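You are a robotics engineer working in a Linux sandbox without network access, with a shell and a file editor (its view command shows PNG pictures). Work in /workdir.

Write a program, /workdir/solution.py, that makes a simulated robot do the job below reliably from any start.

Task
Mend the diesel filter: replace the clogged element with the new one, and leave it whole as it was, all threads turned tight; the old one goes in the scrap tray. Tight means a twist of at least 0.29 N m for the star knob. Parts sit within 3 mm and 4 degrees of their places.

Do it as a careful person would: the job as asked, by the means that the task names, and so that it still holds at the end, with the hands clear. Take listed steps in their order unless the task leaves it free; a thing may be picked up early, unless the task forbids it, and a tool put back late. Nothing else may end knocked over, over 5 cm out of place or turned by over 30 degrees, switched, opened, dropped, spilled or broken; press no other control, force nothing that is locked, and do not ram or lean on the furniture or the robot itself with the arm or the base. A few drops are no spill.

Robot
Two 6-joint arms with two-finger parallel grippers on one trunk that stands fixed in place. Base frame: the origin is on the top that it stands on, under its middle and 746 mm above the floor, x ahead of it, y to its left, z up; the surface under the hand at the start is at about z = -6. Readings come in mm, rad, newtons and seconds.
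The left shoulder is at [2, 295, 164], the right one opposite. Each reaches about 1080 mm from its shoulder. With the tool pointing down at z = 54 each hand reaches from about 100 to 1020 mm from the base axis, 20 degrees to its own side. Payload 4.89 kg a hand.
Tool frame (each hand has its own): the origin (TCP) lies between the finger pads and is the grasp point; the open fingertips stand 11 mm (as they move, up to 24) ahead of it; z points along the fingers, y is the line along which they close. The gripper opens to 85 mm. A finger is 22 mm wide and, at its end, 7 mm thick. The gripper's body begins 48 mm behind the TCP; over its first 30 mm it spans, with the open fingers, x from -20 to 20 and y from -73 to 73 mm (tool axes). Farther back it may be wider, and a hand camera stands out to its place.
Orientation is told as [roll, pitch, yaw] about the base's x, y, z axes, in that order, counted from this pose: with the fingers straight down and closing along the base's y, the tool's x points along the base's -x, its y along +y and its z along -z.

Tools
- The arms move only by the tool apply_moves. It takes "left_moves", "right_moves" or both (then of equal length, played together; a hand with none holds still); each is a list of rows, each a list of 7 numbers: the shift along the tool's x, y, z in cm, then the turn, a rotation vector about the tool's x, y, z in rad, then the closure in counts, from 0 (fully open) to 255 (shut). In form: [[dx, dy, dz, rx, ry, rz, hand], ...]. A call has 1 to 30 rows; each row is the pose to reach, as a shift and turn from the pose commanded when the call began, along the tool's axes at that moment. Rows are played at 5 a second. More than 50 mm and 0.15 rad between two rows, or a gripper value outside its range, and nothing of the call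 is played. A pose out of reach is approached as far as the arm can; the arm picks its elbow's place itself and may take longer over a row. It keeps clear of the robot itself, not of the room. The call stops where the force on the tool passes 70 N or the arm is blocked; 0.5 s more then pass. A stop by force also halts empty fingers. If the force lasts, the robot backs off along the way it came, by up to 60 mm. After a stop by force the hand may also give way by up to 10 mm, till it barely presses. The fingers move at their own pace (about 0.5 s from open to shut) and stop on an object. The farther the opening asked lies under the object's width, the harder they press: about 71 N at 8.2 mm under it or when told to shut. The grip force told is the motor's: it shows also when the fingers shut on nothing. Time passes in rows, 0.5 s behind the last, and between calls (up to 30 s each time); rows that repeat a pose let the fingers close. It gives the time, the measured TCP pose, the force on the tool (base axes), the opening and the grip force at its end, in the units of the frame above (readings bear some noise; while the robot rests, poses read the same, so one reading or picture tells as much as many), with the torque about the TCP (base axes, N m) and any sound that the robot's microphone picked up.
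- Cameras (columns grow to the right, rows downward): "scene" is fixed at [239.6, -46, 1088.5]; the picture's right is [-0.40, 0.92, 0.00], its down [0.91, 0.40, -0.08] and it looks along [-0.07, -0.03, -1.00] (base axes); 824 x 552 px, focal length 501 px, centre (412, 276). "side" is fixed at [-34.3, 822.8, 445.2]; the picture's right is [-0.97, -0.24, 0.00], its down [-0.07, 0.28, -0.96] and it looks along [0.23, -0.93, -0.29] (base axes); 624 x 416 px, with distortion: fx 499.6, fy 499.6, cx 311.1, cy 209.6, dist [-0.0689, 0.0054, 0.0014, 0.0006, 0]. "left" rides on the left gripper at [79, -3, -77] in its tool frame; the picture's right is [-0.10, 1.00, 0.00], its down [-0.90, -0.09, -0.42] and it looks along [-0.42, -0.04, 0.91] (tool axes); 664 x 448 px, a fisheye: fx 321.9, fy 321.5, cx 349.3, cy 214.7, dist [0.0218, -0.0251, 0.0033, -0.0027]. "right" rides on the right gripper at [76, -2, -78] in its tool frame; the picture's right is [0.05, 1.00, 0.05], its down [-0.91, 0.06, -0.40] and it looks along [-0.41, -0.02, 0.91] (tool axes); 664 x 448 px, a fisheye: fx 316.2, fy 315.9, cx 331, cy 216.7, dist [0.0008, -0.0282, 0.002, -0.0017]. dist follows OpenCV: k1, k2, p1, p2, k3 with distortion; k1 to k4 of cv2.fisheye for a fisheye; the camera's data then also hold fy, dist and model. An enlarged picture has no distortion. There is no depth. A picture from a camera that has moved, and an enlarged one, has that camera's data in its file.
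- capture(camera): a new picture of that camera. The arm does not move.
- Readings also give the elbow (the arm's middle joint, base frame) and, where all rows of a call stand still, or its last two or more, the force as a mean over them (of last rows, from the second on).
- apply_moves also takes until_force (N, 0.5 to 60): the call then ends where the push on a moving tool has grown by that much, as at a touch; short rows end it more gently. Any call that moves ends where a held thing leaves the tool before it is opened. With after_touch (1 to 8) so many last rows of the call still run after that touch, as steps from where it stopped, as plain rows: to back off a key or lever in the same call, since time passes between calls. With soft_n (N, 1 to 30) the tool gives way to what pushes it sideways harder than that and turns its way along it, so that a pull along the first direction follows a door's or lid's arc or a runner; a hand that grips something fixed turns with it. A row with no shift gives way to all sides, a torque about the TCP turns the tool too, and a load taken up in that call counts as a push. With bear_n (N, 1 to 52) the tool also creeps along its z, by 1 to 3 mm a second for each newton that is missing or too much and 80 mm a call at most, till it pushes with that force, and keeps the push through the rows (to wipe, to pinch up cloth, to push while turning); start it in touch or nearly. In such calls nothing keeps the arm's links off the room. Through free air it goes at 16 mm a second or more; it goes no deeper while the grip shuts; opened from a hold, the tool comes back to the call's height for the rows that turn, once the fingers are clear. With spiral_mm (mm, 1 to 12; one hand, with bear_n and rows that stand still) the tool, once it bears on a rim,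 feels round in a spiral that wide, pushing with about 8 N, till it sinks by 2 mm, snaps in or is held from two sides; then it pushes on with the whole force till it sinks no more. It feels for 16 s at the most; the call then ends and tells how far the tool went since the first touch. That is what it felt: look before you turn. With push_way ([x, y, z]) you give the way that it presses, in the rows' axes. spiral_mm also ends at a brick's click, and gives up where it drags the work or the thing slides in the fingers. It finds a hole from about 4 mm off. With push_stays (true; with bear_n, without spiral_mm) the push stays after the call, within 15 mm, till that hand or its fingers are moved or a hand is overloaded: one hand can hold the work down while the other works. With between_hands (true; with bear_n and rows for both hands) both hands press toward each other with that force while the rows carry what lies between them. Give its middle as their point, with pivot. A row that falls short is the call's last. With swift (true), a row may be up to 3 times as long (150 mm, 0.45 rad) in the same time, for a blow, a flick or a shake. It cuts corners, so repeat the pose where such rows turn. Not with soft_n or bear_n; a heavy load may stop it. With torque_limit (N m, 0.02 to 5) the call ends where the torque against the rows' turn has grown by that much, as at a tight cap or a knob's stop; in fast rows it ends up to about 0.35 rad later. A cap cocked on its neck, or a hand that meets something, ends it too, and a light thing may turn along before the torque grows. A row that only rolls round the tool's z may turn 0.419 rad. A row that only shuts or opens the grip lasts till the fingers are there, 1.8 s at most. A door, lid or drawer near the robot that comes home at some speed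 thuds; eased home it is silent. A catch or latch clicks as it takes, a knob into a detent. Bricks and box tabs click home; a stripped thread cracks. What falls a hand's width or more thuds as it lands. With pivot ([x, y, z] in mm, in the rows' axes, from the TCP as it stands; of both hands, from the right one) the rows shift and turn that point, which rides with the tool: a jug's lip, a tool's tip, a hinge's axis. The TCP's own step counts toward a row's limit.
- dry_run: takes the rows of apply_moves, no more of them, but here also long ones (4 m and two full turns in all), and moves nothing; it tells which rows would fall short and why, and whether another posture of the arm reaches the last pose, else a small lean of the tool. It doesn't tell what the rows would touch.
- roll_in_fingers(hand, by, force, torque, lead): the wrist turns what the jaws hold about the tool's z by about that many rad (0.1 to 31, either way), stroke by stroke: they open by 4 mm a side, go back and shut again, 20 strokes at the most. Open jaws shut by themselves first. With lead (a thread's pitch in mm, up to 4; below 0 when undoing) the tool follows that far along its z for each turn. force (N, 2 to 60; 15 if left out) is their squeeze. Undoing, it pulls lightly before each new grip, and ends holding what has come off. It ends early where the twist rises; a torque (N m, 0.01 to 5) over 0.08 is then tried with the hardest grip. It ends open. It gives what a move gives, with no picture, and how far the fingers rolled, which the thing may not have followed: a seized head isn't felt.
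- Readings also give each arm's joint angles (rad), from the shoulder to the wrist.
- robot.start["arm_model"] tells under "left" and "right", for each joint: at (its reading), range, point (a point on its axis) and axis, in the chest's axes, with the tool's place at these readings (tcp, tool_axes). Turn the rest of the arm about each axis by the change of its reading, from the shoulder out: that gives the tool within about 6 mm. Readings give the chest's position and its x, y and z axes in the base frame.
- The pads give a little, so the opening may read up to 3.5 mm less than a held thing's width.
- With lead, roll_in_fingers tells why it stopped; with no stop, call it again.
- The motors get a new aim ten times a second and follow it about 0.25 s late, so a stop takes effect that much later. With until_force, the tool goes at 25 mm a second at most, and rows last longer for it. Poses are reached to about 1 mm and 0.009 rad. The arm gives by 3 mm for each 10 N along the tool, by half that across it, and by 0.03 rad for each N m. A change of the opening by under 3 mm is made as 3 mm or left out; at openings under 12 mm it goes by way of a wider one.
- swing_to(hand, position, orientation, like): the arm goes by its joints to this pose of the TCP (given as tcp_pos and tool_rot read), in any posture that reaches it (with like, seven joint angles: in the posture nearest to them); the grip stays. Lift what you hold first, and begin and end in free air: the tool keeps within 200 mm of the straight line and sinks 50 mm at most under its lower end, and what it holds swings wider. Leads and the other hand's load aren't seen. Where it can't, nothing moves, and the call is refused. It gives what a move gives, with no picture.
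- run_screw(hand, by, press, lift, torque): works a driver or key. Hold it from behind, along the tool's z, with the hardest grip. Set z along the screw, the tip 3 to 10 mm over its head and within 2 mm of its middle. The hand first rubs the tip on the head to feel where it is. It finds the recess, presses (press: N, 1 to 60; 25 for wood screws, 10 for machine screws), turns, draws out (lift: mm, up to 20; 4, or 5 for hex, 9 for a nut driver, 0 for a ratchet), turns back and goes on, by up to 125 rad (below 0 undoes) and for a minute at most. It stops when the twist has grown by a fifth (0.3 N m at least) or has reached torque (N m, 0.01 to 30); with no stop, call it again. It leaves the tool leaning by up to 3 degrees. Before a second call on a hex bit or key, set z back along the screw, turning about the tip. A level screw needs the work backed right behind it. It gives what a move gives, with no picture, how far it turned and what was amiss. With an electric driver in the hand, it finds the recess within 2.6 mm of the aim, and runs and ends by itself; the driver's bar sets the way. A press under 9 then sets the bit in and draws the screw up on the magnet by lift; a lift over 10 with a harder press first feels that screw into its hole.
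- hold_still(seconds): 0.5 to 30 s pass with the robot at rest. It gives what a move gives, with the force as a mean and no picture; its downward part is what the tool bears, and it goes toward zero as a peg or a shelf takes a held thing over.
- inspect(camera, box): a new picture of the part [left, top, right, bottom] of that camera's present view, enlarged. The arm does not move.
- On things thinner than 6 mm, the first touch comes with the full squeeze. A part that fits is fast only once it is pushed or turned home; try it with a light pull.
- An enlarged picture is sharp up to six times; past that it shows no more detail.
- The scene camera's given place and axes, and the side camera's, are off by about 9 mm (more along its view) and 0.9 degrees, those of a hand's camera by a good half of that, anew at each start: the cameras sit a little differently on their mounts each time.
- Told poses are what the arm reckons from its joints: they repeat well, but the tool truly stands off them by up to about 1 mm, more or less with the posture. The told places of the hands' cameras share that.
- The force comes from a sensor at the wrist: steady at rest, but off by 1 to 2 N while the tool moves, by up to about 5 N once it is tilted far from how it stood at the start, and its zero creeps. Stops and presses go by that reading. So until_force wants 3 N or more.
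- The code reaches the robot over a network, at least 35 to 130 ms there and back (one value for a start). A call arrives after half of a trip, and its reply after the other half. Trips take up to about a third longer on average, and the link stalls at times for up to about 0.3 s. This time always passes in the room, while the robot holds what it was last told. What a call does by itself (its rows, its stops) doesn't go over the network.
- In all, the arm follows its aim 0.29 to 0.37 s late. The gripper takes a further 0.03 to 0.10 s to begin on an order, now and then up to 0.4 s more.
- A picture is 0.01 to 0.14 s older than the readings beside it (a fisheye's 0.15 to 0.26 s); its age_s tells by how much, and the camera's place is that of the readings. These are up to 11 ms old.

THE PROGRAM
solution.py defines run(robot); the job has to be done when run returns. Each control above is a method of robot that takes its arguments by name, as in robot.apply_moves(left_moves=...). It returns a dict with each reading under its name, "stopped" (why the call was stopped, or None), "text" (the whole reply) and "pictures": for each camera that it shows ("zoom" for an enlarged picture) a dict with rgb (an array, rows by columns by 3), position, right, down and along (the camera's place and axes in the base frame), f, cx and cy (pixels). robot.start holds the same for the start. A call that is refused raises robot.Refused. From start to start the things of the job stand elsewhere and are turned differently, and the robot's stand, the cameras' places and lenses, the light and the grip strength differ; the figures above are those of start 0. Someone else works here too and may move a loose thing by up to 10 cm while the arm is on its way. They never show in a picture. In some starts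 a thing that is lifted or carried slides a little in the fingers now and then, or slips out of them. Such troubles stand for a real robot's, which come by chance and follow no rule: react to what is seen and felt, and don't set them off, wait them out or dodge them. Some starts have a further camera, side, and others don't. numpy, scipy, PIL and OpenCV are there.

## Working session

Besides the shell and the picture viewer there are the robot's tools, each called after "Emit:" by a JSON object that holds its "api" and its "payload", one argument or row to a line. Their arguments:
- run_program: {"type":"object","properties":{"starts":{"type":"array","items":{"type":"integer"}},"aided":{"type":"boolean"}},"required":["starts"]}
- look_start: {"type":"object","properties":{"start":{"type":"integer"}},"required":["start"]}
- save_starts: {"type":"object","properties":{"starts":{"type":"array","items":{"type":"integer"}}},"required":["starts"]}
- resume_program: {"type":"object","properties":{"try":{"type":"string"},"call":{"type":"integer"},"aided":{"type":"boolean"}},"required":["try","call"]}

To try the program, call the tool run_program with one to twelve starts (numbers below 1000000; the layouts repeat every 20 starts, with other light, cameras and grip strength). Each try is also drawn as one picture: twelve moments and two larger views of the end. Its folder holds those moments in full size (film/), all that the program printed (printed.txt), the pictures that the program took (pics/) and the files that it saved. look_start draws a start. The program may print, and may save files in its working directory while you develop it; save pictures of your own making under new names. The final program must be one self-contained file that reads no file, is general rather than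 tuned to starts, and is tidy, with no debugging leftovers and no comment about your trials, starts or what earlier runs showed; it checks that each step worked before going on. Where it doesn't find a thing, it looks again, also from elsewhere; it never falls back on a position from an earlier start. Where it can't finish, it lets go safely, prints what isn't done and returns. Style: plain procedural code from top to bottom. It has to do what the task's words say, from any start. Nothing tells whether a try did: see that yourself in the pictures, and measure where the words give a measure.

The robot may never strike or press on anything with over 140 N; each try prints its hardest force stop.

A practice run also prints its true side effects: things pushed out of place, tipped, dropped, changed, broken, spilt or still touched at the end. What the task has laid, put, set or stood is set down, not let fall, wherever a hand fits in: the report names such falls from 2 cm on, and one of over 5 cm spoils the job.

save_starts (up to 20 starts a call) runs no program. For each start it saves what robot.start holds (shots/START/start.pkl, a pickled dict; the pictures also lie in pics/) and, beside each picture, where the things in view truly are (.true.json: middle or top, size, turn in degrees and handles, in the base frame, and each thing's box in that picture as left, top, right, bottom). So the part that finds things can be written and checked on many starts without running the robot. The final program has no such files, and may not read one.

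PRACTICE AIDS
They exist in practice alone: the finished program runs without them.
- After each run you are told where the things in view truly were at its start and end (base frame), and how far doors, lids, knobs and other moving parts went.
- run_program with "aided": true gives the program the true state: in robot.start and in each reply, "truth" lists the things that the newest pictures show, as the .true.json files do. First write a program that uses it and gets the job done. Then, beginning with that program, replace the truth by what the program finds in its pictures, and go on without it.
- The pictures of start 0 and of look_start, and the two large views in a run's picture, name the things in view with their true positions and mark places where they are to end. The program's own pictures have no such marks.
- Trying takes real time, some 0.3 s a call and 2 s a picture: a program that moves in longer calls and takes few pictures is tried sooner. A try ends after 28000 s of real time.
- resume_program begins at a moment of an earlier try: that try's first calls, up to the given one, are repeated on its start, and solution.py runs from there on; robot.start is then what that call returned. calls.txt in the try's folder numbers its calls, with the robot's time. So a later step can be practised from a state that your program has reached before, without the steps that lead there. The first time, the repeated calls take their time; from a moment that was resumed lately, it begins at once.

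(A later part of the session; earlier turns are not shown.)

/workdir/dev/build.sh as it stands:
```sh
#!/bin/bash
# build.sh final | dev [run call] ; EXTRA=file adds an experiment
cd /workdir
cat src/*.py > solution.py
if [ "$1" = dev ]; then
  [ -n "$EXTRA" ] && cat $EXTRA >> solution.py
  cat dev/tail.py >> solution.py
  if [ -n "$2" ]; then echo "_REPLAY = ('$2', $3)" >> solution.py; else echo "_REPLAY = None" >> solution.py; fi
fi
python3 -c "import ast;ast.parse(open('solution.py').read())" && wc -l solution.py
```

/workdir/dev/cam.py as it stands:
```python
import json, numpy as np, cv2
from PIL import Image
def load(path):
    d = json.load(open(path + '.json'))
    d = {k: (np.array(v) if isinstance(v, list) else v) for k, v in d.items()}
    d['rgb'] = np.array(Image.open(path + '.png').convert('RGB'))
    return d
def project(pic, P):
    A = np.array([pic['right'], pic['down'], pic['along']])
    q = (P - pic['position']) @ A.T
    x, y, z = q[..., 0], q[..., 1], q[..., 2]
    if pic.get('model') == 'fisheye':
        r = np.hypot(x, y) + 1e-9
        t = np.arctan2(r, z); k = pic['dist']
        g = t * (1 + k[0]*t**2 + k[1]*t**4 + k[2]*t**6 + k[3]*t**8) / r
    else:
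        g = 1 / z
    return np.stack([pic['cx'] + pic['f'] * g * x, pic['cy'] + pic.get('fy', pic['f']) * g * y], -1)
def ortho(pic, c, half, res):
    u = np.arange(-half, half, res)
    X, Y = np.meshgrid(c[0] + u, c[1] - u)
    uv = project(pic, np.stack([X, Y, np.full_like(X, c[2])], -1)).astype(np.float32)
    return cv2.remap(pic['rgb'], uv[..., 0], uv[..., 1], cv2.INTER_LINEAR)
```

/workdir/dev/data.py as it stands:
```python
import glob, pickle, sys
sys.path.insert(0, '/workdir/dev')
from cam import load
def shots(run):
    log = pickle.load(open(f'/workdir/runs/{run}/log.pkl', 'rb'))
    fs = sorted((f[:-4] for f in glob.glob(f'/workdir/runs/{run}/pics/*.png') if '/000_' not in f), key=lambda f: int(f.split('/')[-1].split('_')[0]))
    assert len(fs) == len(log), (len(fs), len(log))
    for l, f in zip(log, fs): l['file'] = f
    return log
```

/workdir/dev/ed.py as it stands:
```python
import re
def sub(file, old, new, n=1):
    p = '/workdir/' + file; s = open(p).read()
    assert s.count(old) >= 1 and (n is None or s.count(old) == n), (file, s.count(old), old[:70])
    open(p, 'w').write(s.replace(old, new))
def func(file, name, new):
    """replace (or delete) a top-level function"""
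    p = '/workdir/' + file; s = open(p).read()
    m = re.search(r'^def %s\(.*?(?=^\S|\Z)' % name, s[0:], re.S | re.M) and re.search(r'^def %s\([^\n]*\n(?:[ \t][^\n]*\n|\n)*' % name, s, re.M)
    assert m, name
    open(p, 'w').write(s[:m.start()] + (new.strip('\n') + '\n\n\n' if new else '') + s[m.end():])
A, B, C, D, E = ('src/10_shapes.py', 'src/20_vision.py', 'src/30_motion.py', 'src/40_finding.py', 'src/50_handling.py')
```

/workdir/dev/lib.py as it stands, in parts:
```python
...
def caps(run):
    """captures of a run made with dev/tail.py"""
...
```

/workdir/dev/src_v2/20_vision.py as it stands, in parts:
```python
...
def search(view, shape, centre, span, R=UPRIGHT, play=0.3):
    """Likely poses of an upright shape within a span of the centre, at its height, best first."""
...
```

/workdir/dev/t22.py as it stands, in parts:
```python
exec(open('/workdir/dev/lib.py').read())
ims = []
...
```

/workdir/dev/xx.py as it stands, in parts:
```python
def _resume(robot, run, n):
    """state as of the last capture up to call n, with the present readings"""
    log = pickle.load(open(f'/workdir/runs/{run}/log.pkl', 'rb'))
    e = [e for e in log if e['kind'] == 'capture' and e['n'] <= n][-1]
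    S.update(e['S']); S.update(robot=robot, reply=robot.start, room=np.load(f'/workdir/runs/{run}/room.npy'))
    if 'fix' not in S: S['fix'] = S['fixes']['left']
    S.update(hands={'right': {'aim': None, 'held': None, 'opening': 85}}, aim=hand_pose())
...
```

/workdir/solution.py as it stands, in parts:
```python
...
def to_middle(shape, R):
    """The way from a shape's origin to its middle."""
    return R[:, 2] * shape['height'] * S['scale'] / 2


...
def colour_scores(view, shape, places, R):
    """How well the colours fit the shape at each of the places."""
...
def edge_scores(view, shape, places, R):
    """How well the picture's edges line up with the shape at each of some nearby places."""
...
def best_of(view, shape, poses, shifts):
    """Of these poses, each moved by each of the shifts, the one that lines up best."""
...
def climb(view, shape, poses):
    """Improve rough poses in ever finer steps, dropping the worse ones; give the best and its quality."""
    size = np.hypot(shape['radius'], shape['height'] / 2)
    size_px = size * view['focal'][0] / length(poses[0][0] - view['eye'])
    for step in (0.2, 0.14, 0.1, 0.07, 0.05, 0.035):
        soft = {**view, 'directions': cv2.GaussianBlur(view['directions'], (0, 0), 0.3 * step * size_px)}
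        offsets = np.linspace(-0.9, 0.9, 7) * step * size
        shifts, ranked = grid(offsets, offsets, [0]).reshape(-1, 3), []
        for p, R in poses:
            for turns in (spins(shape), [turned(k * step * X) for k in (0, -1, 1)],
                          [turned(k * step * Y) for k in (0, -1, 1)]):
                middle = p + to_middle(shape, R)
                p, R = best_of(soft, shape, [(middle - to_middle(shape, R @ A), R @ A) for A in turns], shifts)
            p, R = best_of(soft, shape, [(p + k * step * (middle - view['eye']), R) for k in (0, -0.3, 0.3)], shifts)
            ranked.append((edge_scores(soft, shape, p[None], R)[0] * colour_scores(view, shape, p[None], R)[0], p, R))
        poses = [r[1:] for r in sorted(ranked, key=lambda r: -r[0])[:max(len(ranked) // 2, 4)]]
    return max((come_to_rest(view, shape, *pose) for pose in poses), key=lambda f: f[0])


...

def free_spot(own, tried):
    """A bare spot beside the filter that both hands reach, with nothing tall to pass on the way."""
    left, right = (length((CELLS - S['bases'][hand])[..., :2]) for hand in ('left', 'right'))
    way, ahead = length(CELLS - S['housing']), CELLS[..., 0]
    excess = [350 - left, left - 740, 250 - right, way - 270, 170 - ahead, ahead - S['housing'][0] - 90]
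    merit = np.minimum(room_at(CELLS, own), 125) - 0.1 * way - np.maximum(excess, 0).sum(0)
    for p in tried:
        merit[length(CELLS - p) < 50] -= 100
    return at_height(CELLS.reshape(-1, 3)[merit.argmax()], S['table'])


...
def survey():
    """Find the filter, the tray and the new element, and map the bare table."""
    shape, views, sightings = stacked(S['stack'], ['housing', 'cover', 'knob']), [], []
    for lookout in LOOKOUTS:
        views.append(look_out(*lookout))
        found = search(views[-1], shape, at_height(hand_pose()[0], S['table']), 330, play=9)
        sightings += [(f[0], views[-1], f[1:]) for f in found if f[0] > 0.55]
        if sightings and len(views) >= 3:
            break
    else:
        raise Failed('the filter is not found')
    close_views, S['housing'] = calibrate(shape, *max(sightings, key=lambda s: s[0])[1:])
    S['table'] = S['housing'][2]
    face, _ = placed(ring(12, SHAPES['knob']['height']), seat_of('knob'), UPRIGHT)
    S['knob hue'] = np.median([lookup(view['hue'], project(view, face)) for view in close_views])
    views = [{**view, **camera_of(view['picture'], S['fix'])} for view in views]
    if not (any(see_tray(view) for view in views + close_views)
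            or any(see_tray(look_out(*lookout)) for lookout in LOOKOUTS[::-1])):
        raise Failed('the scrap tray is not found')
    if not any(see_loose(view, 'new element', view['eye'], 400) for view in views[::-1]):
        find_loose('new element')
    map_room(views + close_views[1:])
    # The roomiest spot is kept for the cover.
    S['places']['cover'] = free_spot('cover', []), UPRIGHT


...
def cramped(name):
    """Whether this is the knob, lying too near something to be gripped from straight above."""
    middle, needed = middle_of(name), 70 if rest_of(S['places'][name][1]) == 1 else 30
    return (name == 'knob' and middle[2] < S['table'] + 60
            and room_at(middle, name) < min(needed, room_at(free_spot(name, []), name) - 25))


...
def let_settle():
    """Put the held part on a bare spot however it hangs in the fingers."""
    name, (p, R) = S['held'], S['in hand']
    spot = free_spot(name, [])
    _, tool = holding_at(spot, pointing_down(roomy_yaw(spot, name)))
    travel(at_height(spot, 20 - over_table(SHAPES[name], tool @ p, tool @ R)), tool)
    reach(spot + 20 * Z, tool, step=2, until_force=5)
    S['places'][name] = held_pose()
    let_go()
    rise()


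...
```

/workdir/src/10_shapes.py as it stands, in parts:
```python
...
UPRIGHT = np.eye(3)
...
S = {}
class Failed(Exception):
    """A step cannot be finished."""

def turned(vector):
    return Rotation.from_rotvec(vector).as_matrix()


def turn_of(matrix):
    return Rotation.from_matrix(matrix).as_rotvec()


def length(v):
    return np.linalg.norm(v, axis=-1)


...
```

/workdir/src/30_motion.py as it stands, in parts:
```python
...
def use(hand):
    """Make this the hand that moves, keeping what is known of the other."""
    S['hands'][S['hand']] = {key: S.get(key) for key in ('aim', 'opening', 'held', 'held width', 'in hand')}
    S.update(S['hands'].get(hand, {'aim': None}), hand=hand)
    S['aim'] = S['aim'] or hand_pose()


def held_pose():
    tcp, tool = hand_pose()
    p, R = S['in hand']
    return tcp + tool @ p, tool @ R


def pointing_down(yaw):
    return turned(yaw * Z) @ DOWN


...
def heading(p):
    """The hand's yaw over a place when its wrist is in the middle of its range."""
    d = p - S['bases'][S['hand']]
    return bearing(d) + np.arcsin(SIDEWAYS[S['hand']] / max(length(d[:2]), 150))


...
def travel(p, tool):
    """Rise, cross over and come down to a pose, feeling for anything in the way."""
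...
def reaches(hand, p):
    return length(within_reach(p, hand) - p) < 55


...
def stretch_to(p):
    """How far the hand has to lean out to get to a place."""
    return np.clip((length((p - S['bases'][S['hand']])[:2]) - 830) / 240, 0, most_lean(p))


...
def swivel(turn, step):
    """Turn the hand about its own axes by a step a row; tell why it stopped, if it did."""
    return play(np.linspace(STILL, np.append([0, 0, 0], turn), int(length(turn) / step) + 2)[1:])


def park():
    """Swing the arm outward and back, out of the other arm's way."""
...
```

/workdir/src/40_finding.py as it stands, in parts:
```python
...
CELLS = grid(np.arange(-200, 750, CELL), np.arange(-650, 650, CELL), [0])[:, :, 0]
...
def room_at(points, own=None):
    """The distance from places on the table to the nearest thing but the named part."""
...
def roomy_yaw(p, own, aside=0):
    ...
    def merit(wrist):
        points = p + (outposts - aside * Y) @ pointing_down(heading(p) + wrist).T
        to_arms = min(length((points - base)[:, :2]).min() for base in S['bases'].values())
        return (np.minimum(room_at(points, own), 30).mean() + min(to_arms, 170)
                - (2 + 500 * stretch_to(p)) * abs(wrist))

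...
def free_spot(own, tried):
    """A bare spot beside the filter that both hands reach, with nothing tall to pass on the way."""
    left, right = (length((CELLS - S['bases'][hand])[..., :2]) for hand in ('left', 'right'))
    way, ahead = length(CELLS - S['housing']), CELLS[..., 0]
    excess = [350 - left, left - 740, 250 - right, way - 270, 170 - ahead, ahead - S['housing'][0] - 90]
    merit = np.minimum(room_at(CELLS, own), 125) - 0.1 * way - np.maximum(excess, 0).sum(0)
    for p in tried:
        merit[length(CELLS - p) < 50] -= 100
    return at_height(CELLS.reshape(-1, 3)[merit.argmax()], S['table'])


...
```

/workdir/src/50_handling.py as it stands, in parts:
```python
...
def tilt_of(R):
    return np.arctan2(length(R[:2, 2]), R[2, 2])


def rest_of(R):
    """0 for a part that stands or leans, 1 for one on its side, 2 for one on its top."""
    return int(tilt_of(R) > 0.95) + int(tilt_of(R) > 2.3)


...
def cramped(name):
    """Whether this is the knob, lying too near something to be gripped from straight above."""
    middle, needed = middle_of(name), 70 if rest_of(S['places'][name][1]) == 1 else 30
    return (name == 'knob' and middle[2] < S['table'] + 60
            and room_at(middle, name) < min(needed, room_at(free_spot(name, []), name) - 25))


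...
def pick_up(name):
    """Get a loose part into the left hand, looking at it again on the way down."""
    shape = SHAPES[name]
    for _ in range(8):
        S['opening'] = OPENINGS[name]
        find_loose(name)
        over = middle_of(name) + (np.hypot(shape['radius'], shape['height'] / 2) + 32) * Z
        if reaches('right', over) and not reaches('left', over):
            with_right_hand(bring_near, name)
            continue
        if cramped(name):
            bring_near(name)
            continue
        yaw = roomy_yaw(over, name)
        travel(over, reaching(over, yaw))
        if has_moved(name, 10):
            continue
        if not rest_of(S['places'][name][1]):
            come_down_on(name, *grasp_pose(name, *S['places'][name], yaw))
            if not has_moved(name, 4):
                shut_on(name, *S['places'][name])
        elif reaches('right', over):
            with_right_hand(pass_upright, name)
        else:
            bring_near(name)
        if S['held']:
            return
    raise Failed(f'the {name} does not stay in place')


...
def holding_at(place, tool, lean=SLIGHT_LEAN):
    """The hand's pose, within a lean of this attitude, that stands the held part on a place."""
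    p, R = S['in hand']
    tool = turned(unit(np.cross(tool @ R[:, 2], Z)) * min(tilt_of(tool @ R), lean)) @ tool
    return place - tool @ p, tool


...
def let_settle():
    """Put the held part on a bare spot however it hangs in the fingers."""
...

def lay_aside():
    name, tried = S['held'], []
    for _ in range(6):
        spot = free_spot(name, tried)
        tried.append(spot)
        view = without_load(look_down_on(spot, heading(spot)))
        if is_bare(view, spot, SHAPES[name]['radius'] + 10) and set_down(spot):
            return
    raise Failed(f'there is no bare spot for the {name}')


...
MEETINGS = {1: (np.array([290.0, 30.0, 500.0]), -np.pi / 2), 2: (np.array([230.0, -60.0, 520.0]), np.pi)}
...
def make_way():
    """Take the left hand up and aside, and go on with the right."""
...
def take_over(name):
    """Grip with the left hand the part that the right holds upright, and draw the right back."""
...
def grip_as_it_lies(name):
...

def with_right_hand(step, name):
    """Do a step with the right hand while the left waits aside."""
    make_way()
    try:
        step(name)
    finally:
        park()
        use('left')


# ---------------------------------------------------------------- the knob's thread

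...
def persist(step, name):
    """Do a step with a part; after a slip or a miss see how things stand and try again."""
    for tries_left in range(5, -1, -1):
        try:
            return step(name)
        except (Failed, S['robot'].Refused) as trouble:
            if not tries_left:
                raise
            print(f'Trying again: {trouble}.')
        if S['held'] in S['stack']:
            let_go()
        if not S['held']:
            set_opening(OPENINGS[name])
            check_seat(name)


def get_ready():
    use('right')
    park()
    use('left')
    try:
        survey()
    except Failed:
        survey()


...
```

```bash
cd /workdir && cp -r src dev/src_v3 && cat > dev/e1.py <<'EOF'
exec(open('/workdir/dev/ed.py').read())
func(C, 'reaches', '''
def from_base(hand, points):
    return length((points - S['bases'][hand])[..., :2])


def right_reaches(p):
    """Whether the right hand gets down to a place, clear of the trunk and of the left arm."""
    return 285 < from_base('right', p) < 835 and from_base('left', p) > 335
''')
sub(C, "np.clip((length((p - S['bases'][S['hand']])[:2]) - 830) / 240", "np.clip((from_base(S['hand'], p) - 830) / 240")
sub(D, "    left, right = (length((CELLS - S['bases'][hand])[..., :2]) for hand in ('left', 'right'))\n", "    left, right = from_base('left', CELLS), from_base('right', CELLS)\n")
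sub(D, "min(length((points - base)[:, :2]).min() for base in S['bases'].values())", "min(from_base(hand, points).min() for hand in S['bases'])")
sub(D, "250 - right", "300 - right")
sub(E, "if reaches('right', over) and not reaches('left', over):", "if right_reaches(over) and from_base('left', over) > 835:")
sub(E, "elif reaches('right', over):", "elif right_reaches(over):")
sub(E, "70 if rest_of(S['places'][name][1]) == 1 else 30", "70 if 0.4 < tilt_of(S['places'][name][1]) < 2.3 else 30")
sub(A, '''def turned(vector):''', '''def twice(step, *arguments):
    """Do a step, and once more if it fails."""
    try:
        step(*arguments)
    except Failed as trouble:
        print(f'Trying again: {trouble}.')
        step(*arguments)


def turned(vector):''')
func(E, 'get_ready', '''
def get_ready():
    use('right')
    park()
    use('left')
    twice(survey)
''')
func(E, 'pass_upright', '''
def swivel_through(*attitudes):
    for tool in attitudes:
        swivel(turn_of(S['aim'][1].T @ tool), 0.12)


def pass_upright(name):
    """Pick up a fallen part with the right hand, turn it upright and pass it to the left hand."""
    grip_as_it_lies(name)
    meeting, pitch = MEETINGS[rest_of(held_pose()[1])]
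    down = pointing_down(heading(meeting))
    halfway = down @ turned(pitch / 2 * Y)
    travel(meeting, down)
    try:
        swivel_through(halfway, holding_at(meeting, down @ turned(pitch * Y), 1.0)[1])
        if tilt_of(held_pose()[1]) > 0.2:
            raise Failed(f'the right hand does not turn the {name} upright')
        take_over(name)
    finally:
        twice(make_way)
        twice(swivel_through, halfway, down)
        if S['held']:
            let_settle()
''')
func(E, 'with_right_hand', '''
def with_right_hand(step, name):
    """Do a step with the right hand while the left waits aside."""
    make_way()
    try:
        step(name)
    finally:
        use('right')
        twice(park)
        use('left')
''')
sub(E, "for tries_left in range(5, -1, -1):", "for tries_left in range(7, -1, -1):")
sub(E, """            print(f'Trying again: {trouble}.')
        if S['held'] in S['stack']:""", """            print(f'Trying again: {trouble}.')
        use('left')
        if S['held'] in S['stack']:""")
EOF
python3 dev/e1.py && grep -n "reaches(" src/*.py; cat dev/lib.py | head -50; ls runs | tr '\n' ' ' | tail -c 900
```

```text
src/30_motion.py:137:def right_reaches(p):
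src/50_handling.py:91:        if right_reaches(over) and from_base('left', over) > 835:
src/50_handling.py:105:        elif right_reaches(over):
import glob, sys, pickle, time
sys.path.insert(0, '/workdir/dev')
from data import shots
from cam import load
from PIL import Image
for f in sorted(glob.glob('/workdir/src/*.py')): exec(compile(open(f).read(), f, 'exec'))
np.set_printoptions(precision=2, suppress=True, linewidth=200)
NAMES = {'housing': 'diesel filter housing', 'old element': 'clogged element', 'new element': 'element', 'cover': 'filter cover', 'knob': 'star knob'}
def view_of(l, fix=np.zeros(7)):
    return make_view(load(l['file']), fix, *l['pose'], l['width'])
def true_p(l, name):
    t = l['truth'][NAMES[name]]; p = np.array([*t['centre'][:2], t['foot_top_z'][0]])
    if name == "knob": p -= 1.0 * toward(np.radians(t["yaw"]))
    return p
def draw(view, fits=(), mask=True):
    im = view['picture']['rgb'].copy()
    if mask: im[view['seen'] == 0] = im[view['seen'] == 0] // 2 + np.array([60, 0, 60], np.uint8)
    im = cv2.resize(im, None, fx=2, fy=2, interpolation=cv2.INTER_CUBIC)
    for shape, p, R in fits:
        for u in project(view, placed(outline(shape, p, R, view['eye']), p, R)[0]):
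            cv2.circle(im, tuple(int(v) for v in np.rint(u * 2 + 0.5)), 1, (0, 255, 0), -1)
    return im
def sheet(ims, cols, w, out='/workdir/dev/a.png'):
    ims = [cv2.resize(i, (w, i.shape[0] * w // i.shape[1]), interpolation=cv2.INTER_AREA) for i in ims]
    while len(ims) % cols: ims.append(0 * ims[0])
    Image.fromarray(np.vstack([np.hstack(ims[k:k + cols]) for k in range(0, len(ims), cols)])).save(out)
def caps(run):
    """captures of a run made with dev/tail.py"""
    log = pickle.load(open(f'/workdir/runs/{run}/log.pkl', 'rb'))
    fs = sorted((f[:-4] for f in glob.glob(f'/workdir/runs/{run}/pics/*.png') if '/000_' not in f), key=lambda f: int(f.split('/')[-1].split('_')[0]))
    out = []
    for e in log:
        if e['kind'] != 'capture': r = e['reply']; continue
        h = e['camera']
        e['pose'] = (np.array(r[h + '_tcp_pos'], float), Rotation.from_euler('xyz', r[h + '_tool_rot']).as_matrix() @ DOWN); e['width'] = r[h + '_width']; e['run'] = run
        out.append(e)
    for e, f in zip(out[::-1], fs[::-1]): e['file'] = f
    return [e for e in out if 'file' in e]
HUES = dict(zip('0 4 5 8 21 26 29 30 31 32 33 34 35 36 37 38 39 42 43 47 53 60 61'.split(), [-.06,-.01,.08,.2,-.11,.19,.06,-.05,.05,.13,.05,.06,.06,.11,-.01,.02,.07,.07,-.05,.15,.18,-.12,.02]))
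def restore(e):
    import copy
    S.clear(); S.update(copy.deepcopy(e['S']))
    S.setdefault('knob hue', HUES.get(e['run'].split('start')[1], 0.5))
    return view_of(e, S['fix'] if 'fix' in S else S['fixes']['left'])
def true_scale(L):
    t = next(l['truth'][NAMES['housing']] for l in L if NAMES['housing'] in l['truth'])
    return sum(t['size']) / (169 + 149 + 161)
tart53 012_start60 012_start61 013_start36 014_start31 015_start31 016_start31 017_start31 018_start31 019_start31 020_start31 021_start31 022_start31 023_start31 024_start31 025_start31 026_start31 027_start0 028_start0 029_start0 030_start31 031_start64 031_start65 031_start66 031_start68 031_start69 031_start70 032_start70 033_start70 034_start68 034_start70 034_start71 034_start72 034_start73 034_start74 034_start75 034_start76 035_start73 035_start76 035_start77 035_start78 035_start79 035_start80 035_start81 035_start82 036_start73 037_start73 038_start78 039_start78 040_start78 041_start78 042_start73 043_start83 043_start84 043_start85 043_start86 043_start87 043_start88 043_start89 043_start90 043_start91 043_start92 043_start93 043_start94 044_start91 045_start86 046_start86 047_start100 047_start101 047_start102 047_start103 047_start104 047_start105 047_start106 047_start107 
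```

```bash
cd /workdir && cat > dev/t30.py <<'EOF'
exec(open('/workdir/dev/lib.py').read())
import inspect, re, os
src = open('/workdir/src/40_finding.py').read()
fs = re.search(r'^def free_spot.*?\n\n\n', src, re.S | re.M).group(0)
for run in sorted(os.listdir('/workdir/runs')):
    if run[:3] not in ('035', '043', '047'): continue
    L = caps(run)
    e = next(l for l in L if 'lay_aside' in l['label'])
    out = [run]
    for lim in (250, 300):
        import copy
        S.clear(); S.update(copy.deepcopy(e['S'])); S['room'] = np.load(f'/workdir/runs/{run}/room.npy')
        exec(fs.replace('300 - right', f'{lim} - right'))
        S['places'].pop('cover', None); S['places'].pop('knob', None)
        for name in ('cover', 'knob'):
            p = free_spot(name, []); S['places'][name] = p, UPRIGHT
            out.append('%s r%3.0f R%3.0f' % (p[:2].astype(int), room_at(p, name), from_base('right', p)))
    print(*out, sep=' | ')
EOF
timeout 200 python3 dev/t30.py
```

```text
035_start73 | [ 310 -200] r 83 R333 | [305 100] r 69 R575 | [ 310 -200] r 83 R333 | [305 100] r 69 R575
035_start76 | [170  25] r122 R459 | [385  20] r 89 R547 | [170  25] r122 R459 | [385  20] r 89 R547
035_start77 | [175 -50] r125 R387 | [ 320 -275] r 94 R298 | [175 -50] r125 R387 | [ 320 -270] r 91 R300
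035_start78 | [ 200 -135] r126 R318 | [ 415 -190] r125 R423 | [ 200 -135] r126 R318 | [ 415 -190] r125 R423
035_start79 | [170  75] r 86 R507 | [295  55] r 81 R530 | [170  75] r 86 R507 | [295  55] r 81 R530
035_start80 | [ 275 -255] r125 R271 | [ 180 -200] r 65 R251 | [ 300 -240] r118 R300 | [ 245 -175] r 40 R307
035_start81 | [230  35] r 77 R486 | [ 245 -255] r 80 R248 | [230  35] r 77 R486 | [ 265 -200] r 69 R301
035_start82 | [ 385 -245] r125 R369 | [ 225 -190] r125 R283 | [ 385 -245] r125 R369 | [ 235 -180] r119 R297
043_start83 | [190  95] r 86 R531 | [320  95] r 84 R577 | [190  95] r 86 R531 | [320  95] r 84 R577
043_start84 | [170  55] r 95 R488 | [ 170 -195] r 71 R250 | [170  55] r 95 R488 | [ 375 -215] r 68 R376
043_start85 | [ 330 -270] r120 R309 | [170  60] r 98 R492 | [ 330 -270] r120 R309 | [170  60] r 98 R492Traceback (most recent call last):
  File "/workdir/dev/t30.py", line 8, in <module>
    e = next(l for l in L if 'lay_aside' in l['label'])
StopIteration
```

```bash
cd /workdir && cat > dev/e1.py <<'EOF'
exec(open('/workdir/dev/ed.py').read())
sub(D, '''def free_spot(own, tried):
    """A bare spot beside the filter that both hands reach, with nothing tall to pass on the way."""''',
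'''def free_spot(own, tried=(), both_hands=False):
    """A bare spot within reach beside the filter, with nothing tall to pass on the way."""''')
sub(D, "    excess = [350 - left, left - 740, 300 - right, way - 270, 170 - ahead, ahead - S['housing'][0] - 90]\n",
"    excess = [350 - left, left - 740, (300 if both_hands else 250) - right,\n              way - 270, 170 - ahead, ahead - S['housing'][0] - 90]\n")
sub(D, "free_spot('cover', [])", "free_spot('cover')")
sub(E, "room_at(free_spot(name, []), name)", "room_at(free_spot(name, both_hands=True), name)")
sub(E, "spot = free_spot(name, [])", "spot = free_spot(name, both_hands=True)")
sub(B, """                p, R = best_of(soft, shape, [(middle - to_middle(shape, R @ A), R @ A) for A in turns], shifts)
            p, R = best_of(soft, shape, [(p + k * step * (middle - view['eye']), R) for k in (0, -0.3, 0.3)], shifts)
            ranked.append((edge_scores(soft, shape, p[None], R)[0] * colour_scores(view, shape, p[None], R)[0], p, R))
""", """                swung = [(middle - to_middle(shape, R @ A), R @ A) for A in turns]
                p, R = best_of(soft, shape, swung, shifts)
            deeper = step * (middle - view['eye'])
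            p, R = best_of(soft, shape, [(p + k * deeper, R) for k in (0, -0.3, 0.3)], shifts)
            score = edge_scores(soft, shape, p[None], R) * colour_scores(view, shape, p[None], R)
            ranked.append((score[0], p, R))
""")
EOF
python3 dev/e1.py && dev/build.sh final && awk 'length>110{print FILENAME": "FNR": "length}' solution.py; python3 -m pyflakes solution.py 2>&1 | head; python3 - <<'EOF'
import ast,re
s=open('/workdir/solution.py').read(); t=ast.parse(s)
names=[n.name for n in t.body if isinstance(n,(ast.FunctionDef,ast.ClassDef))]+[x.id for n in t.body if isinstance(n,ast.Assign) for x in ast.walk(n.targets[0]) if isinstance(x,ast.Name)]
used={n.id for n in ast.walk(t) if isinstance(n,ast.Name) and isinstance(n.ctx,ast.Load)}
print('unused',[n for n in names if n not in used])
import builtins
allstore={n.id for n in ast.walk(t) if isinstance(n,ast.Name) and isinstance(n.ctx,ast.Store)}|{a.arg for n in ast.walk(t) if isinstance(n,ast.arguments) for a in n.args+[x for x in (n.vararg,n.kwarg) if x]}|{n.name for n in ast.walk(t) if isinstance(n,(ast.FunctionDef,ast.ClassDef,ast.ExceptHandler))}
print('undefined',[n for n in used if n not in allstore and not hasattr(builtins,n)])
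EOF
```

```text
1568 solution.py
python3.13: No module named pyflakes
unused ['run']
undefined ['least_squares', 'cv2', 'np', 'Rotation']
```

Emit:
{"api": "run_program", "payload": {
  "starts": [1000,1001,1002,1003,1004,1005,1006,1007,1008,1009]
}}

```text
start 1000: the program ran to its end; ended at 650 s after 311 calls; force stops 0; side effects: none; picture: runs/048_start1000/film.png
truly, at the start (base frame, mm): diesel filter housing middle [214.0, -53.0, 75.0], turned -177.0 degrees; element middle [91.0, -223.0, 36.0], turned 20.0 degrees; filter cover middle [214.0, -53.0, 109.0], turned -177.0 degrees; star knob middle [213.0, -53.0, 150.0], turned -124.0 degrees; scrap top [251.0, 182.0, -2.0], turned -93.0 degrees; leaflet middle [516.0, -66.0, 122.0], turned -92.0 degrees; diesel element carton middle [542.0, 360.0, 46.0], turned 138.0 degrees
truly, at the end (base frame, mm): diesel filter housing middle [213.0, -50.0, 75.0], turned -179.0 degrees; element middle [212.0, -50.0, 70.0], turned 91.0 degrees; filter cover middle [213.0, -50.0, 109.0], turned 179.0 degrees; star knob middle [214.0, -49.0, 148.0], turned 32.0 degrees; clogged element middle [251.0, 183.0, 40.0], turned -43.0 degrees; scrap top [251.0, 182.0, -2.0], turned -93.0 degrees; leaflet middle [516.0, -66.0, 122.0], turned -92.0 degrees; scrap tray middle [251.0, 182.0, 11.0], turned -93.0 degrees
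The knob is turned to 0.47 N m.
The element is replaced and the filter is whole again.

start 1001: the program ran to its end; ended at 608 s after 309 calls; force stops 0; side effects: none; picture: runs/048_start1001/film.png
truly, at the start (base frame, mm): diesel filter housing middle [242.0, -114.0, 73.0], turned -101.0 degrees; element middle [220.0, -295.0, 34.0], turned -93.0 degrees; filter cover middle [242.0, -114.0, 107.0], turned -101.0 degrees; star knob middle [241.0, -114.0, 148.0], turned 178.0 degrees; scrap top [323.0, 206.0, -4.0], turned -110.0 degrees; leaflet middle [536.0, -137.0, 124.0], turned -98.0 degrees; fuse chart middle [891.0, -110.0, 124.0], turned 79.0 degrees
truly, at the end (base frame, mm): diesel filter housing middle [232.0, -112.0, 73.0], turned -103.0 degrees; element middle [232.0, -112.0, 68.0], turned -18.0 degrees; filter cover middle [232.0, -112.0, 107.0], turned -102.0 degrees; star knob middle [232.0, -113.0, 147.0], turned -108.0 degrees; clogged element middle [323.0, 207.0, 38.0], turned 22.0 degrees; scrap top [323.0, 206.0, -4.0], turned -110.0 degrees; leaflet middle [536.0, -137.0, 124.0], turned -98.0 degrees; scrap tray middle [323.0, 206.0, 9.0], turned -110.0 degrees
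The knob is turned to 0.46 N m.
The element is replaced and the filter is whole again.

start 1002: the program ran to its end; ended at 628 s after 315 calls; force stops 0; side effects: none; picture: runs/048_start1002/film.png
truly, at the start (base frame, mm): diesel filter housing middle [440.0, -43.0, 72.0], turned -92.0 degrees; element middle [217.0, -35.0, 36.0], turned 64.0 degrees; filter cover middle [440.0, -43.0, 103.0], turned -92.0 degrees; star knob middle [441.0, -43.0, 142.0], turned 52.0 degrees; scrap top [325.0, 226.0, 0.0], turned -103.0 degrees; leaflet middle [644.0, 50.0, 120.0], turned -91.0 degrees; scrap tray middle [325.0, 226.0, 13.0], turned -103.0 degrees
truly, at the end (base frame, mm): diesel filter housing middle [443.0, -37.0, 72.0], turned -94.0 degrees; element middle [443.0, -37.0, 68.0], turned 79.0 degrees; filter cover middle [443.0, -37.0, 103.0], turned -87.0 degrees; star knob middle [443.0, -38.0, 141.0], turned -91.0 degrees; clogged element middle [325.0, 227.0, 40.0], turned 3.0 degrees; scrap top [325.0, 226.0, 0.0], turned -103.0 degrees; leaflet middle [644.0, 50.0, 120.0], turned -91.0 degrees; scrap tray middle [325.0, 226.0, 13.0], turned -103.0 degrees
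Trying again: the cover slipped out of the fingers.
The knob is turned to 0.44 N m.
The element is replaced and the filter is whole again.

start 1003: the program ran to its end; ended at 726 s after 350 calls; force stops 0; side effects: none; picture: runs/048_start1003/film.png
truly, at the start (base frame, mm): diesel filter housing middle [223.0, -72.0, 76.0], turned -161.0 degrees; element middle [250.0, -230.0, 36.0], turned 130.0 degrees; filter cover middle [223.0, -72.0, 111.0], turned -161.0 degrees; star knob middle [222.0, -72.0, 152.0], turned -161.0 degrees; scrap top [242.0, 257.0, -3.0], turned -98.0 degrees; leaflet middle [532.0, 65.0, 129.0], turned -92.0 degrees; diesel element carton middle [436.0, 363.0, 44.0], turned -134.0 degrees
truly, at the end (base frame, mm): diesel filter housing middle [224.0, -73.0, 76.0], turned -161.0 degrees; element middle [224.0, -73.0, 71.0], turned 101.0 degrees; filter cover middle [224.0, -73.0, 111.0], turned -162.0 degrees; star knob middle [223.0, -73.0, 152.0], turned -167.0 degrees; clogged element middle [242.0, 257.0, 41.0], turned -45.0 degrees; scrap top [242.0, 257.0, -3.0], turned -98.0 degrees; leaflet middle [532.0, 65.0, 129.0], turned -92.0 degrees; scrap tray middle [242.0, 257.0, 11.0], turned -98.0 degrees
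The knob is turned to 0.48 N m.
The element is replaced and the filter is whole again.

start 1004: the program ran to its end; ended at 697 s after 366 calls; force stops 0; side effects: none; picture: runs/048_start1004/film.png
truly, at the start (base frame, mm): diesel filter housing middle [283.0, -88.0, 81.0], turned -59.0 degrees; element middle [315.0, -289.0, 42.0], turned 142.0 degrees; filter cover middle [283.0, -88.0, 116.0], turned -59.0 degrees; star knob middle [284.0, -89.0, 157.0], turned -59.0 degrees; scrap top [329.0, 139.0, 3.0], turned -90.0 degrees; diesel element carton middle [524.0, 275.0, 48.0], turned 156.0 degrees; scrap tray middle [329.0, 139.0, 17.0], turned -90.0 degrees; leaflet middle [581.0, -175.0, 137.0], turned -98.0 degrees
truly, at the end (base frame, mm): diesel filter housing middle [282.0, -89.0, 81.0], turned -59.0 degrees; element middle [282.0, -89.0, 77.0], turned 127.0 degrees; filter cover middle [282.0, -89.0, 116.0], turned -65.0 degrees; star knob middle [281.0, -89.0, 157.0], turned -142.0 degrees; clogged element middle [328.0, 140.0, 46.0], turned 71.0 degrees; scrap top [329.0, 139.0, 3.0], turned -90.0 degrees; leaflet middle [581.0, -175.0, 137.0], turned -98.0 degrees; scrap tray middle [329.0, 139.0, 17.0], turned -90.0 degrees
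Trying again: the cover slipped out of the fingers.
The knob is turned to 0.51 N m.
The element is replaced and the filter is whole again.

start 1005: the program ran to its end; ended at 536 s after 282 calls; force stops 0; side effects: none; picture: runs/048_start1005/film.png
truly, at the start (base frame, mm): diesel filter housing middle [330.0, -62.0, 78.0], turned -88.0 degrees; element middle [199.0, -202.0, 38.0], turned 139.0 degrees; filter cover middle [330.0, -62.0, 113.0], turned -88.0 degrees; star knob middle [330.0, -61.0, 156.0], turned 125.0 degrees; scrap top [305.0, 215.0, -1.0], turned -86.0 degrees; leaflet middle [534.0, 118.0, 126.0], turned -78.0 degrees; scrap tray middle [305.0, 215.0, 13.0], turned -86.0 degrees
truly, at the end (base frame, mm): diesel filter housing middle [334.0, -69.0, 78.0], turned -89.0 degrees; element middle [334.0, -70.0, 73.0], turned 167.0 degrees; filter cover middle [334.0, -70.0, 113.0], turned -90.0 degrees; star knob middle [333.0, -70.0, 154.0], turned -119.0 degrees; clogged element middle [305.0, 216.0, 42.0], turned -45.0 degrees; scrap top [305.0, 215.0, -1.0], turned -86.0 degrees; leaflet middle [534.0, 118.0, 126.0], turned -78.0 degrees; scrap tray middle [305.0, 215.0, 13.0], turned -86.0 degrees
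The knob is turned to 0.51 N m.
The element is replaced and the filter is whole again.

start 1006: the program ran to its end; ended at 735 s after 351 calls; force stops 0; side effects: none; picture: runs/048_start1006/film.png
truly, at the start (base frame, mm): diesel filter housing middle [339.0, -34.0, 82.0], turned -92.0 degrees; element middle [449.0, -211.0, 42.0], turned 64.0 degrees; filter cover middle [339.0, -34.0, 117.0], turned -92.0 degrees; star knob middle [339.0, -35.0, 159.0], turned -92.0 degrees; scrap top [376.0, 226.0, 2.0], turned -94.0 degrees; leaflet middle [653.0, 19.0, 141.0], turned -92.0 degrees; diesel element carton middle [585.0, 356.0, 46.0], turned -128.0 degrees; scrap tray middle [376.0, 226.0, 17.0], turned -94.0 degrees
truly, at the end (base frame, mm): diesel filter housing middle [339.0, -34.0, 82.0], turned -93.0 degrees; element middle [339.0, -34.0, 77.0], turned 57.0 degrees; filter cover middle [339.0, -34.0, 117.0], turned -92.0 degrees; star knob middle [339.0, -35.0, 159.0], turned -94.0 degrees; clogged element middle [377.0, 226.0, 46.0], turned 33.0 degrees; scrap top [376.0, 226.0, 2.0], turned -94.0 degrees; leaflet middle [653.0, 19.0, 141.0], turned -92.0 degrees; scrap tray middle [376.0, 226.0, 17.0], turned -94.0 degrees; timing gear middle [164.0, 262.0, 11.0], turned -88.0 degrees
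The knob is turned to 0.60 N m.
The element is replaced and the filter is whole again.

start 1007: the program ran to its end; ended at 599 s after 308 calls; force stops 0; side effects: none; picture: runs/048_start1007/film.png
truly, at the start (base frame, mm): diesel filter housing middle [391.0, -148.0, 83.0], turned -79.0 degrees; element middle [247.0, -139.0, 43.0], turned -29.0 degrees; filter cover middle [391.0, -148.0, 119.0], turned -79.0 degrees; star knob middle [391.0, -149.0, 160.0], turned -79.0 degrees; scrap top [338.0, 122.0, 3.0], turned -93.0 degrees; leaflet middle [637.0, -80.0, 142.0], turned -95.0 degrees; diesel element carton middle [633.0, 263.0, 48.0], turned 179.0 degrees; scrap tray middle [338.0, 122.0, 15.0], turned -93.0 degrees
truly, at the end (base frame, mm): diesel filter housing middle [388.0, -152.0, 83.0], turned -81.0 degrees; element middle [388.0, -153.0, 79.0], turned -55.0 degrees; filter cover middle [388.0, -153.0, 119.0], turned -82.0 degrees; star knob middle [389.0, -152.0, 160.0], turned -7.0 degrees; clogged element middle [338.0, 120.0, 47.0], turned 32.0 degrees; scrap top [338.0, 122.0, 3.0], turned -93.0 degrees; leaflet middle [637.0, -80.0, 142.0], turned -95.0 degrees; scrap tray middle [338.0, 122.0, 15.0], turned -93.0 degrees
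The knob is turned to 0.44 N m.
The element is replaced and the filter is whole again.

start 1008: the program ran to its end; ended at 623 s after 321 calls; force stops 0; side effects: none; picture: runs/048_start1008/film.png
truly, at the start (base frame, mm): diesel filter housing middle [295.0, -77.0, 77.0], turned -115.0 degrees; element middle [251.0, -386.0, 37.0], turned -166.0 degrees; filter cover middle [295.0, -77.0, 112.0], turned -115.0 degrees; star knob middle [295.0, -78.0, 154.0], turned -115.0 degrees; scrap top [257.0, 184.0, -3.0], turned -73.0 degrees; leaflet middle [534.0, 92.0, 131.0], turned -90.0 degrees; scrap tray middle [257.0, 184.0, 11.0], turned -73.0 degrees
truly, at the end (base frame, mm): diesel filter housing middle [309.0, -71.0, 77.0], turned -116.0 degrees; element middle [309.0, -71.0, 72.0], turned -70.0 degrees; filter cover middle [309.0, -71.0, 112.0], turned -116.0 degrees; star knob middle [310.0, -70.0, 154.0], turned 46.0 degrees; clogged element middle [257.0, 186.0, 41.0], turned -134.0 degrees; scrap top [257.0, 184.0, -3.0], turned -73.0 degrees; leaflet middle [534.0, 92.0, 131.0], turned -90.0 degrees; scrap tray middle [257.0, 184.0, 11.0], turned -73.0 degrees
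The knob is turned to 0.46 N m.
The element is replaced and the filter is whole again.

start 1009: the program ran to its end; ended at 769 s after 369 calls; force stops 0; side effects: none; picture: runs/048_start1009/film.png
truly, at the start (base frame, mm): diesel filter housing middle [260.0, -42.0, 72.0], turned -73.0 degrees; element middle [189.0, -221.0, 34.0], turned 90.0 degrees; filter cover middle [260.0, -42.0, 105.0], turned -73.0 degrees; star knob middle [260.0, -43.0, 145.0], turned -73.0 degrees; scrap top [242.0, 262.0, -4.0], turned -74.0 degrees; leaflet middle [466.0, 198.0, 122.0], turned -81.0 degrees
truly, at the end (base frame, mm): diesel filter housing middle [256.0, -46.0, 72.0], turned -76.0 degrees; element middle [256.0, -46.0, 68.0], turned 113.0 degrees; filter cover middle [256.0, -46.0, 105.0], turned -76.0 degrees; star knob middle [257.0, -45.0, 145.0], turned 29.0 degrees; clogged element middle [242.0, 262.0, 38.0], turned 76.0 degrees; scrap top [242.0, 262.0, -4.0], turned -74.0 degrees; leaflet middle [466.0, 198.0, 122.0], turned -81.0 degrees; scrap tray middle [242.0, 262.0, 10.0], turned -74.0 degrees
The knob is turned to 0.43 N m.
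The element is replaced and the filter is whole again.
```

View /workdir/runs/048_start1004/film.png

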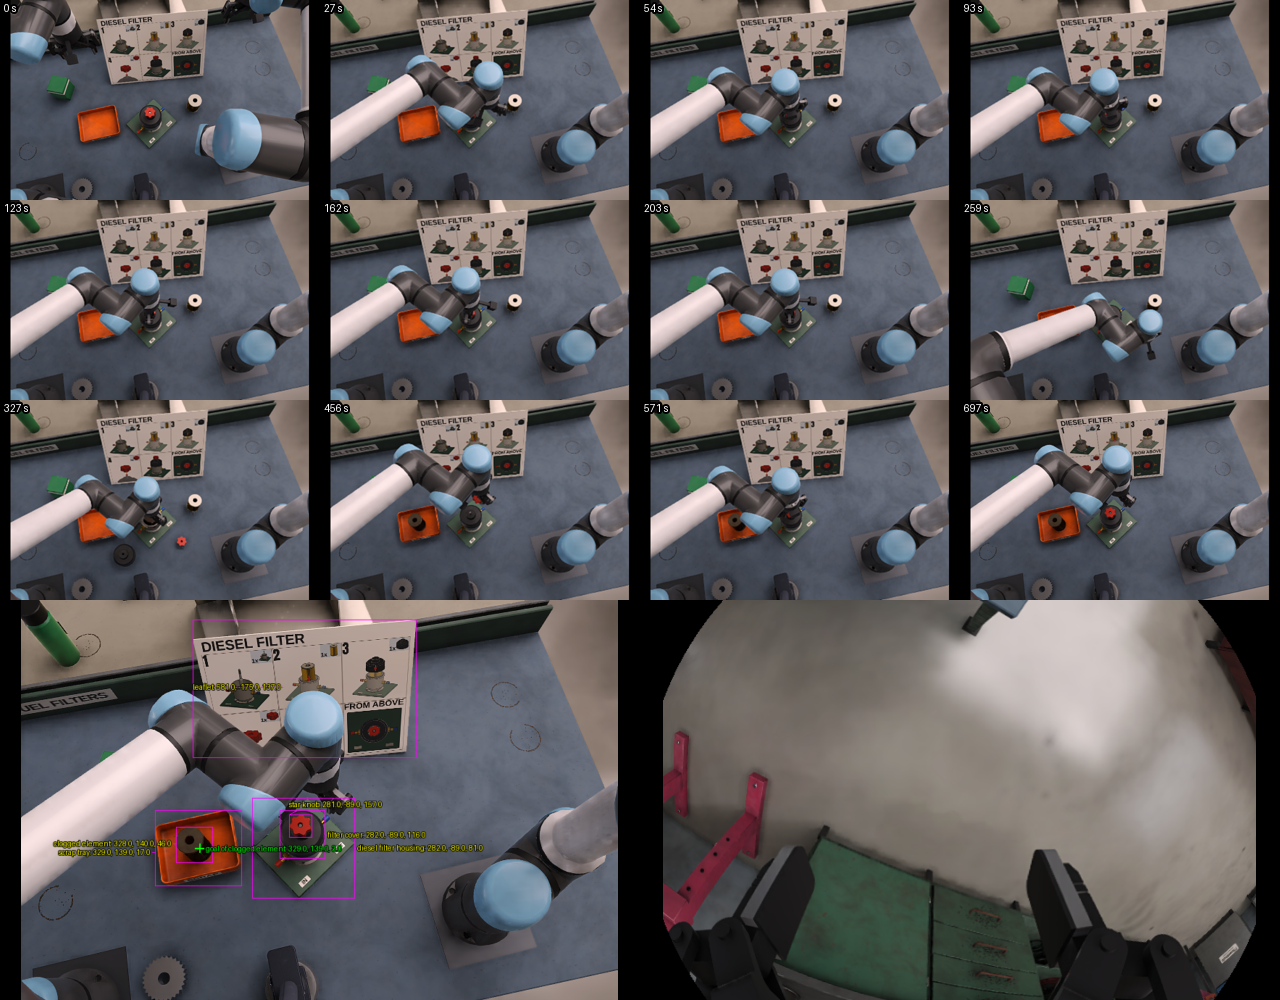

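```bash
cd /workdir && cp solution.py dev/final_048.py && ls runs/048_start1004 runs/048_start1004/film
```

```text
runs/048_start1004:
calls.txt
film
film.png
pics
printed.txt
solution.py

runs/048_start1004/film:
00_0s.png
01_27s.png
02_54s.png
03_93s.png
04_123s.png
05_162s.png
06_203s.png
07_259s.png
08_327s.png
09_456s.png
10_571s.png
11_697s.png
```

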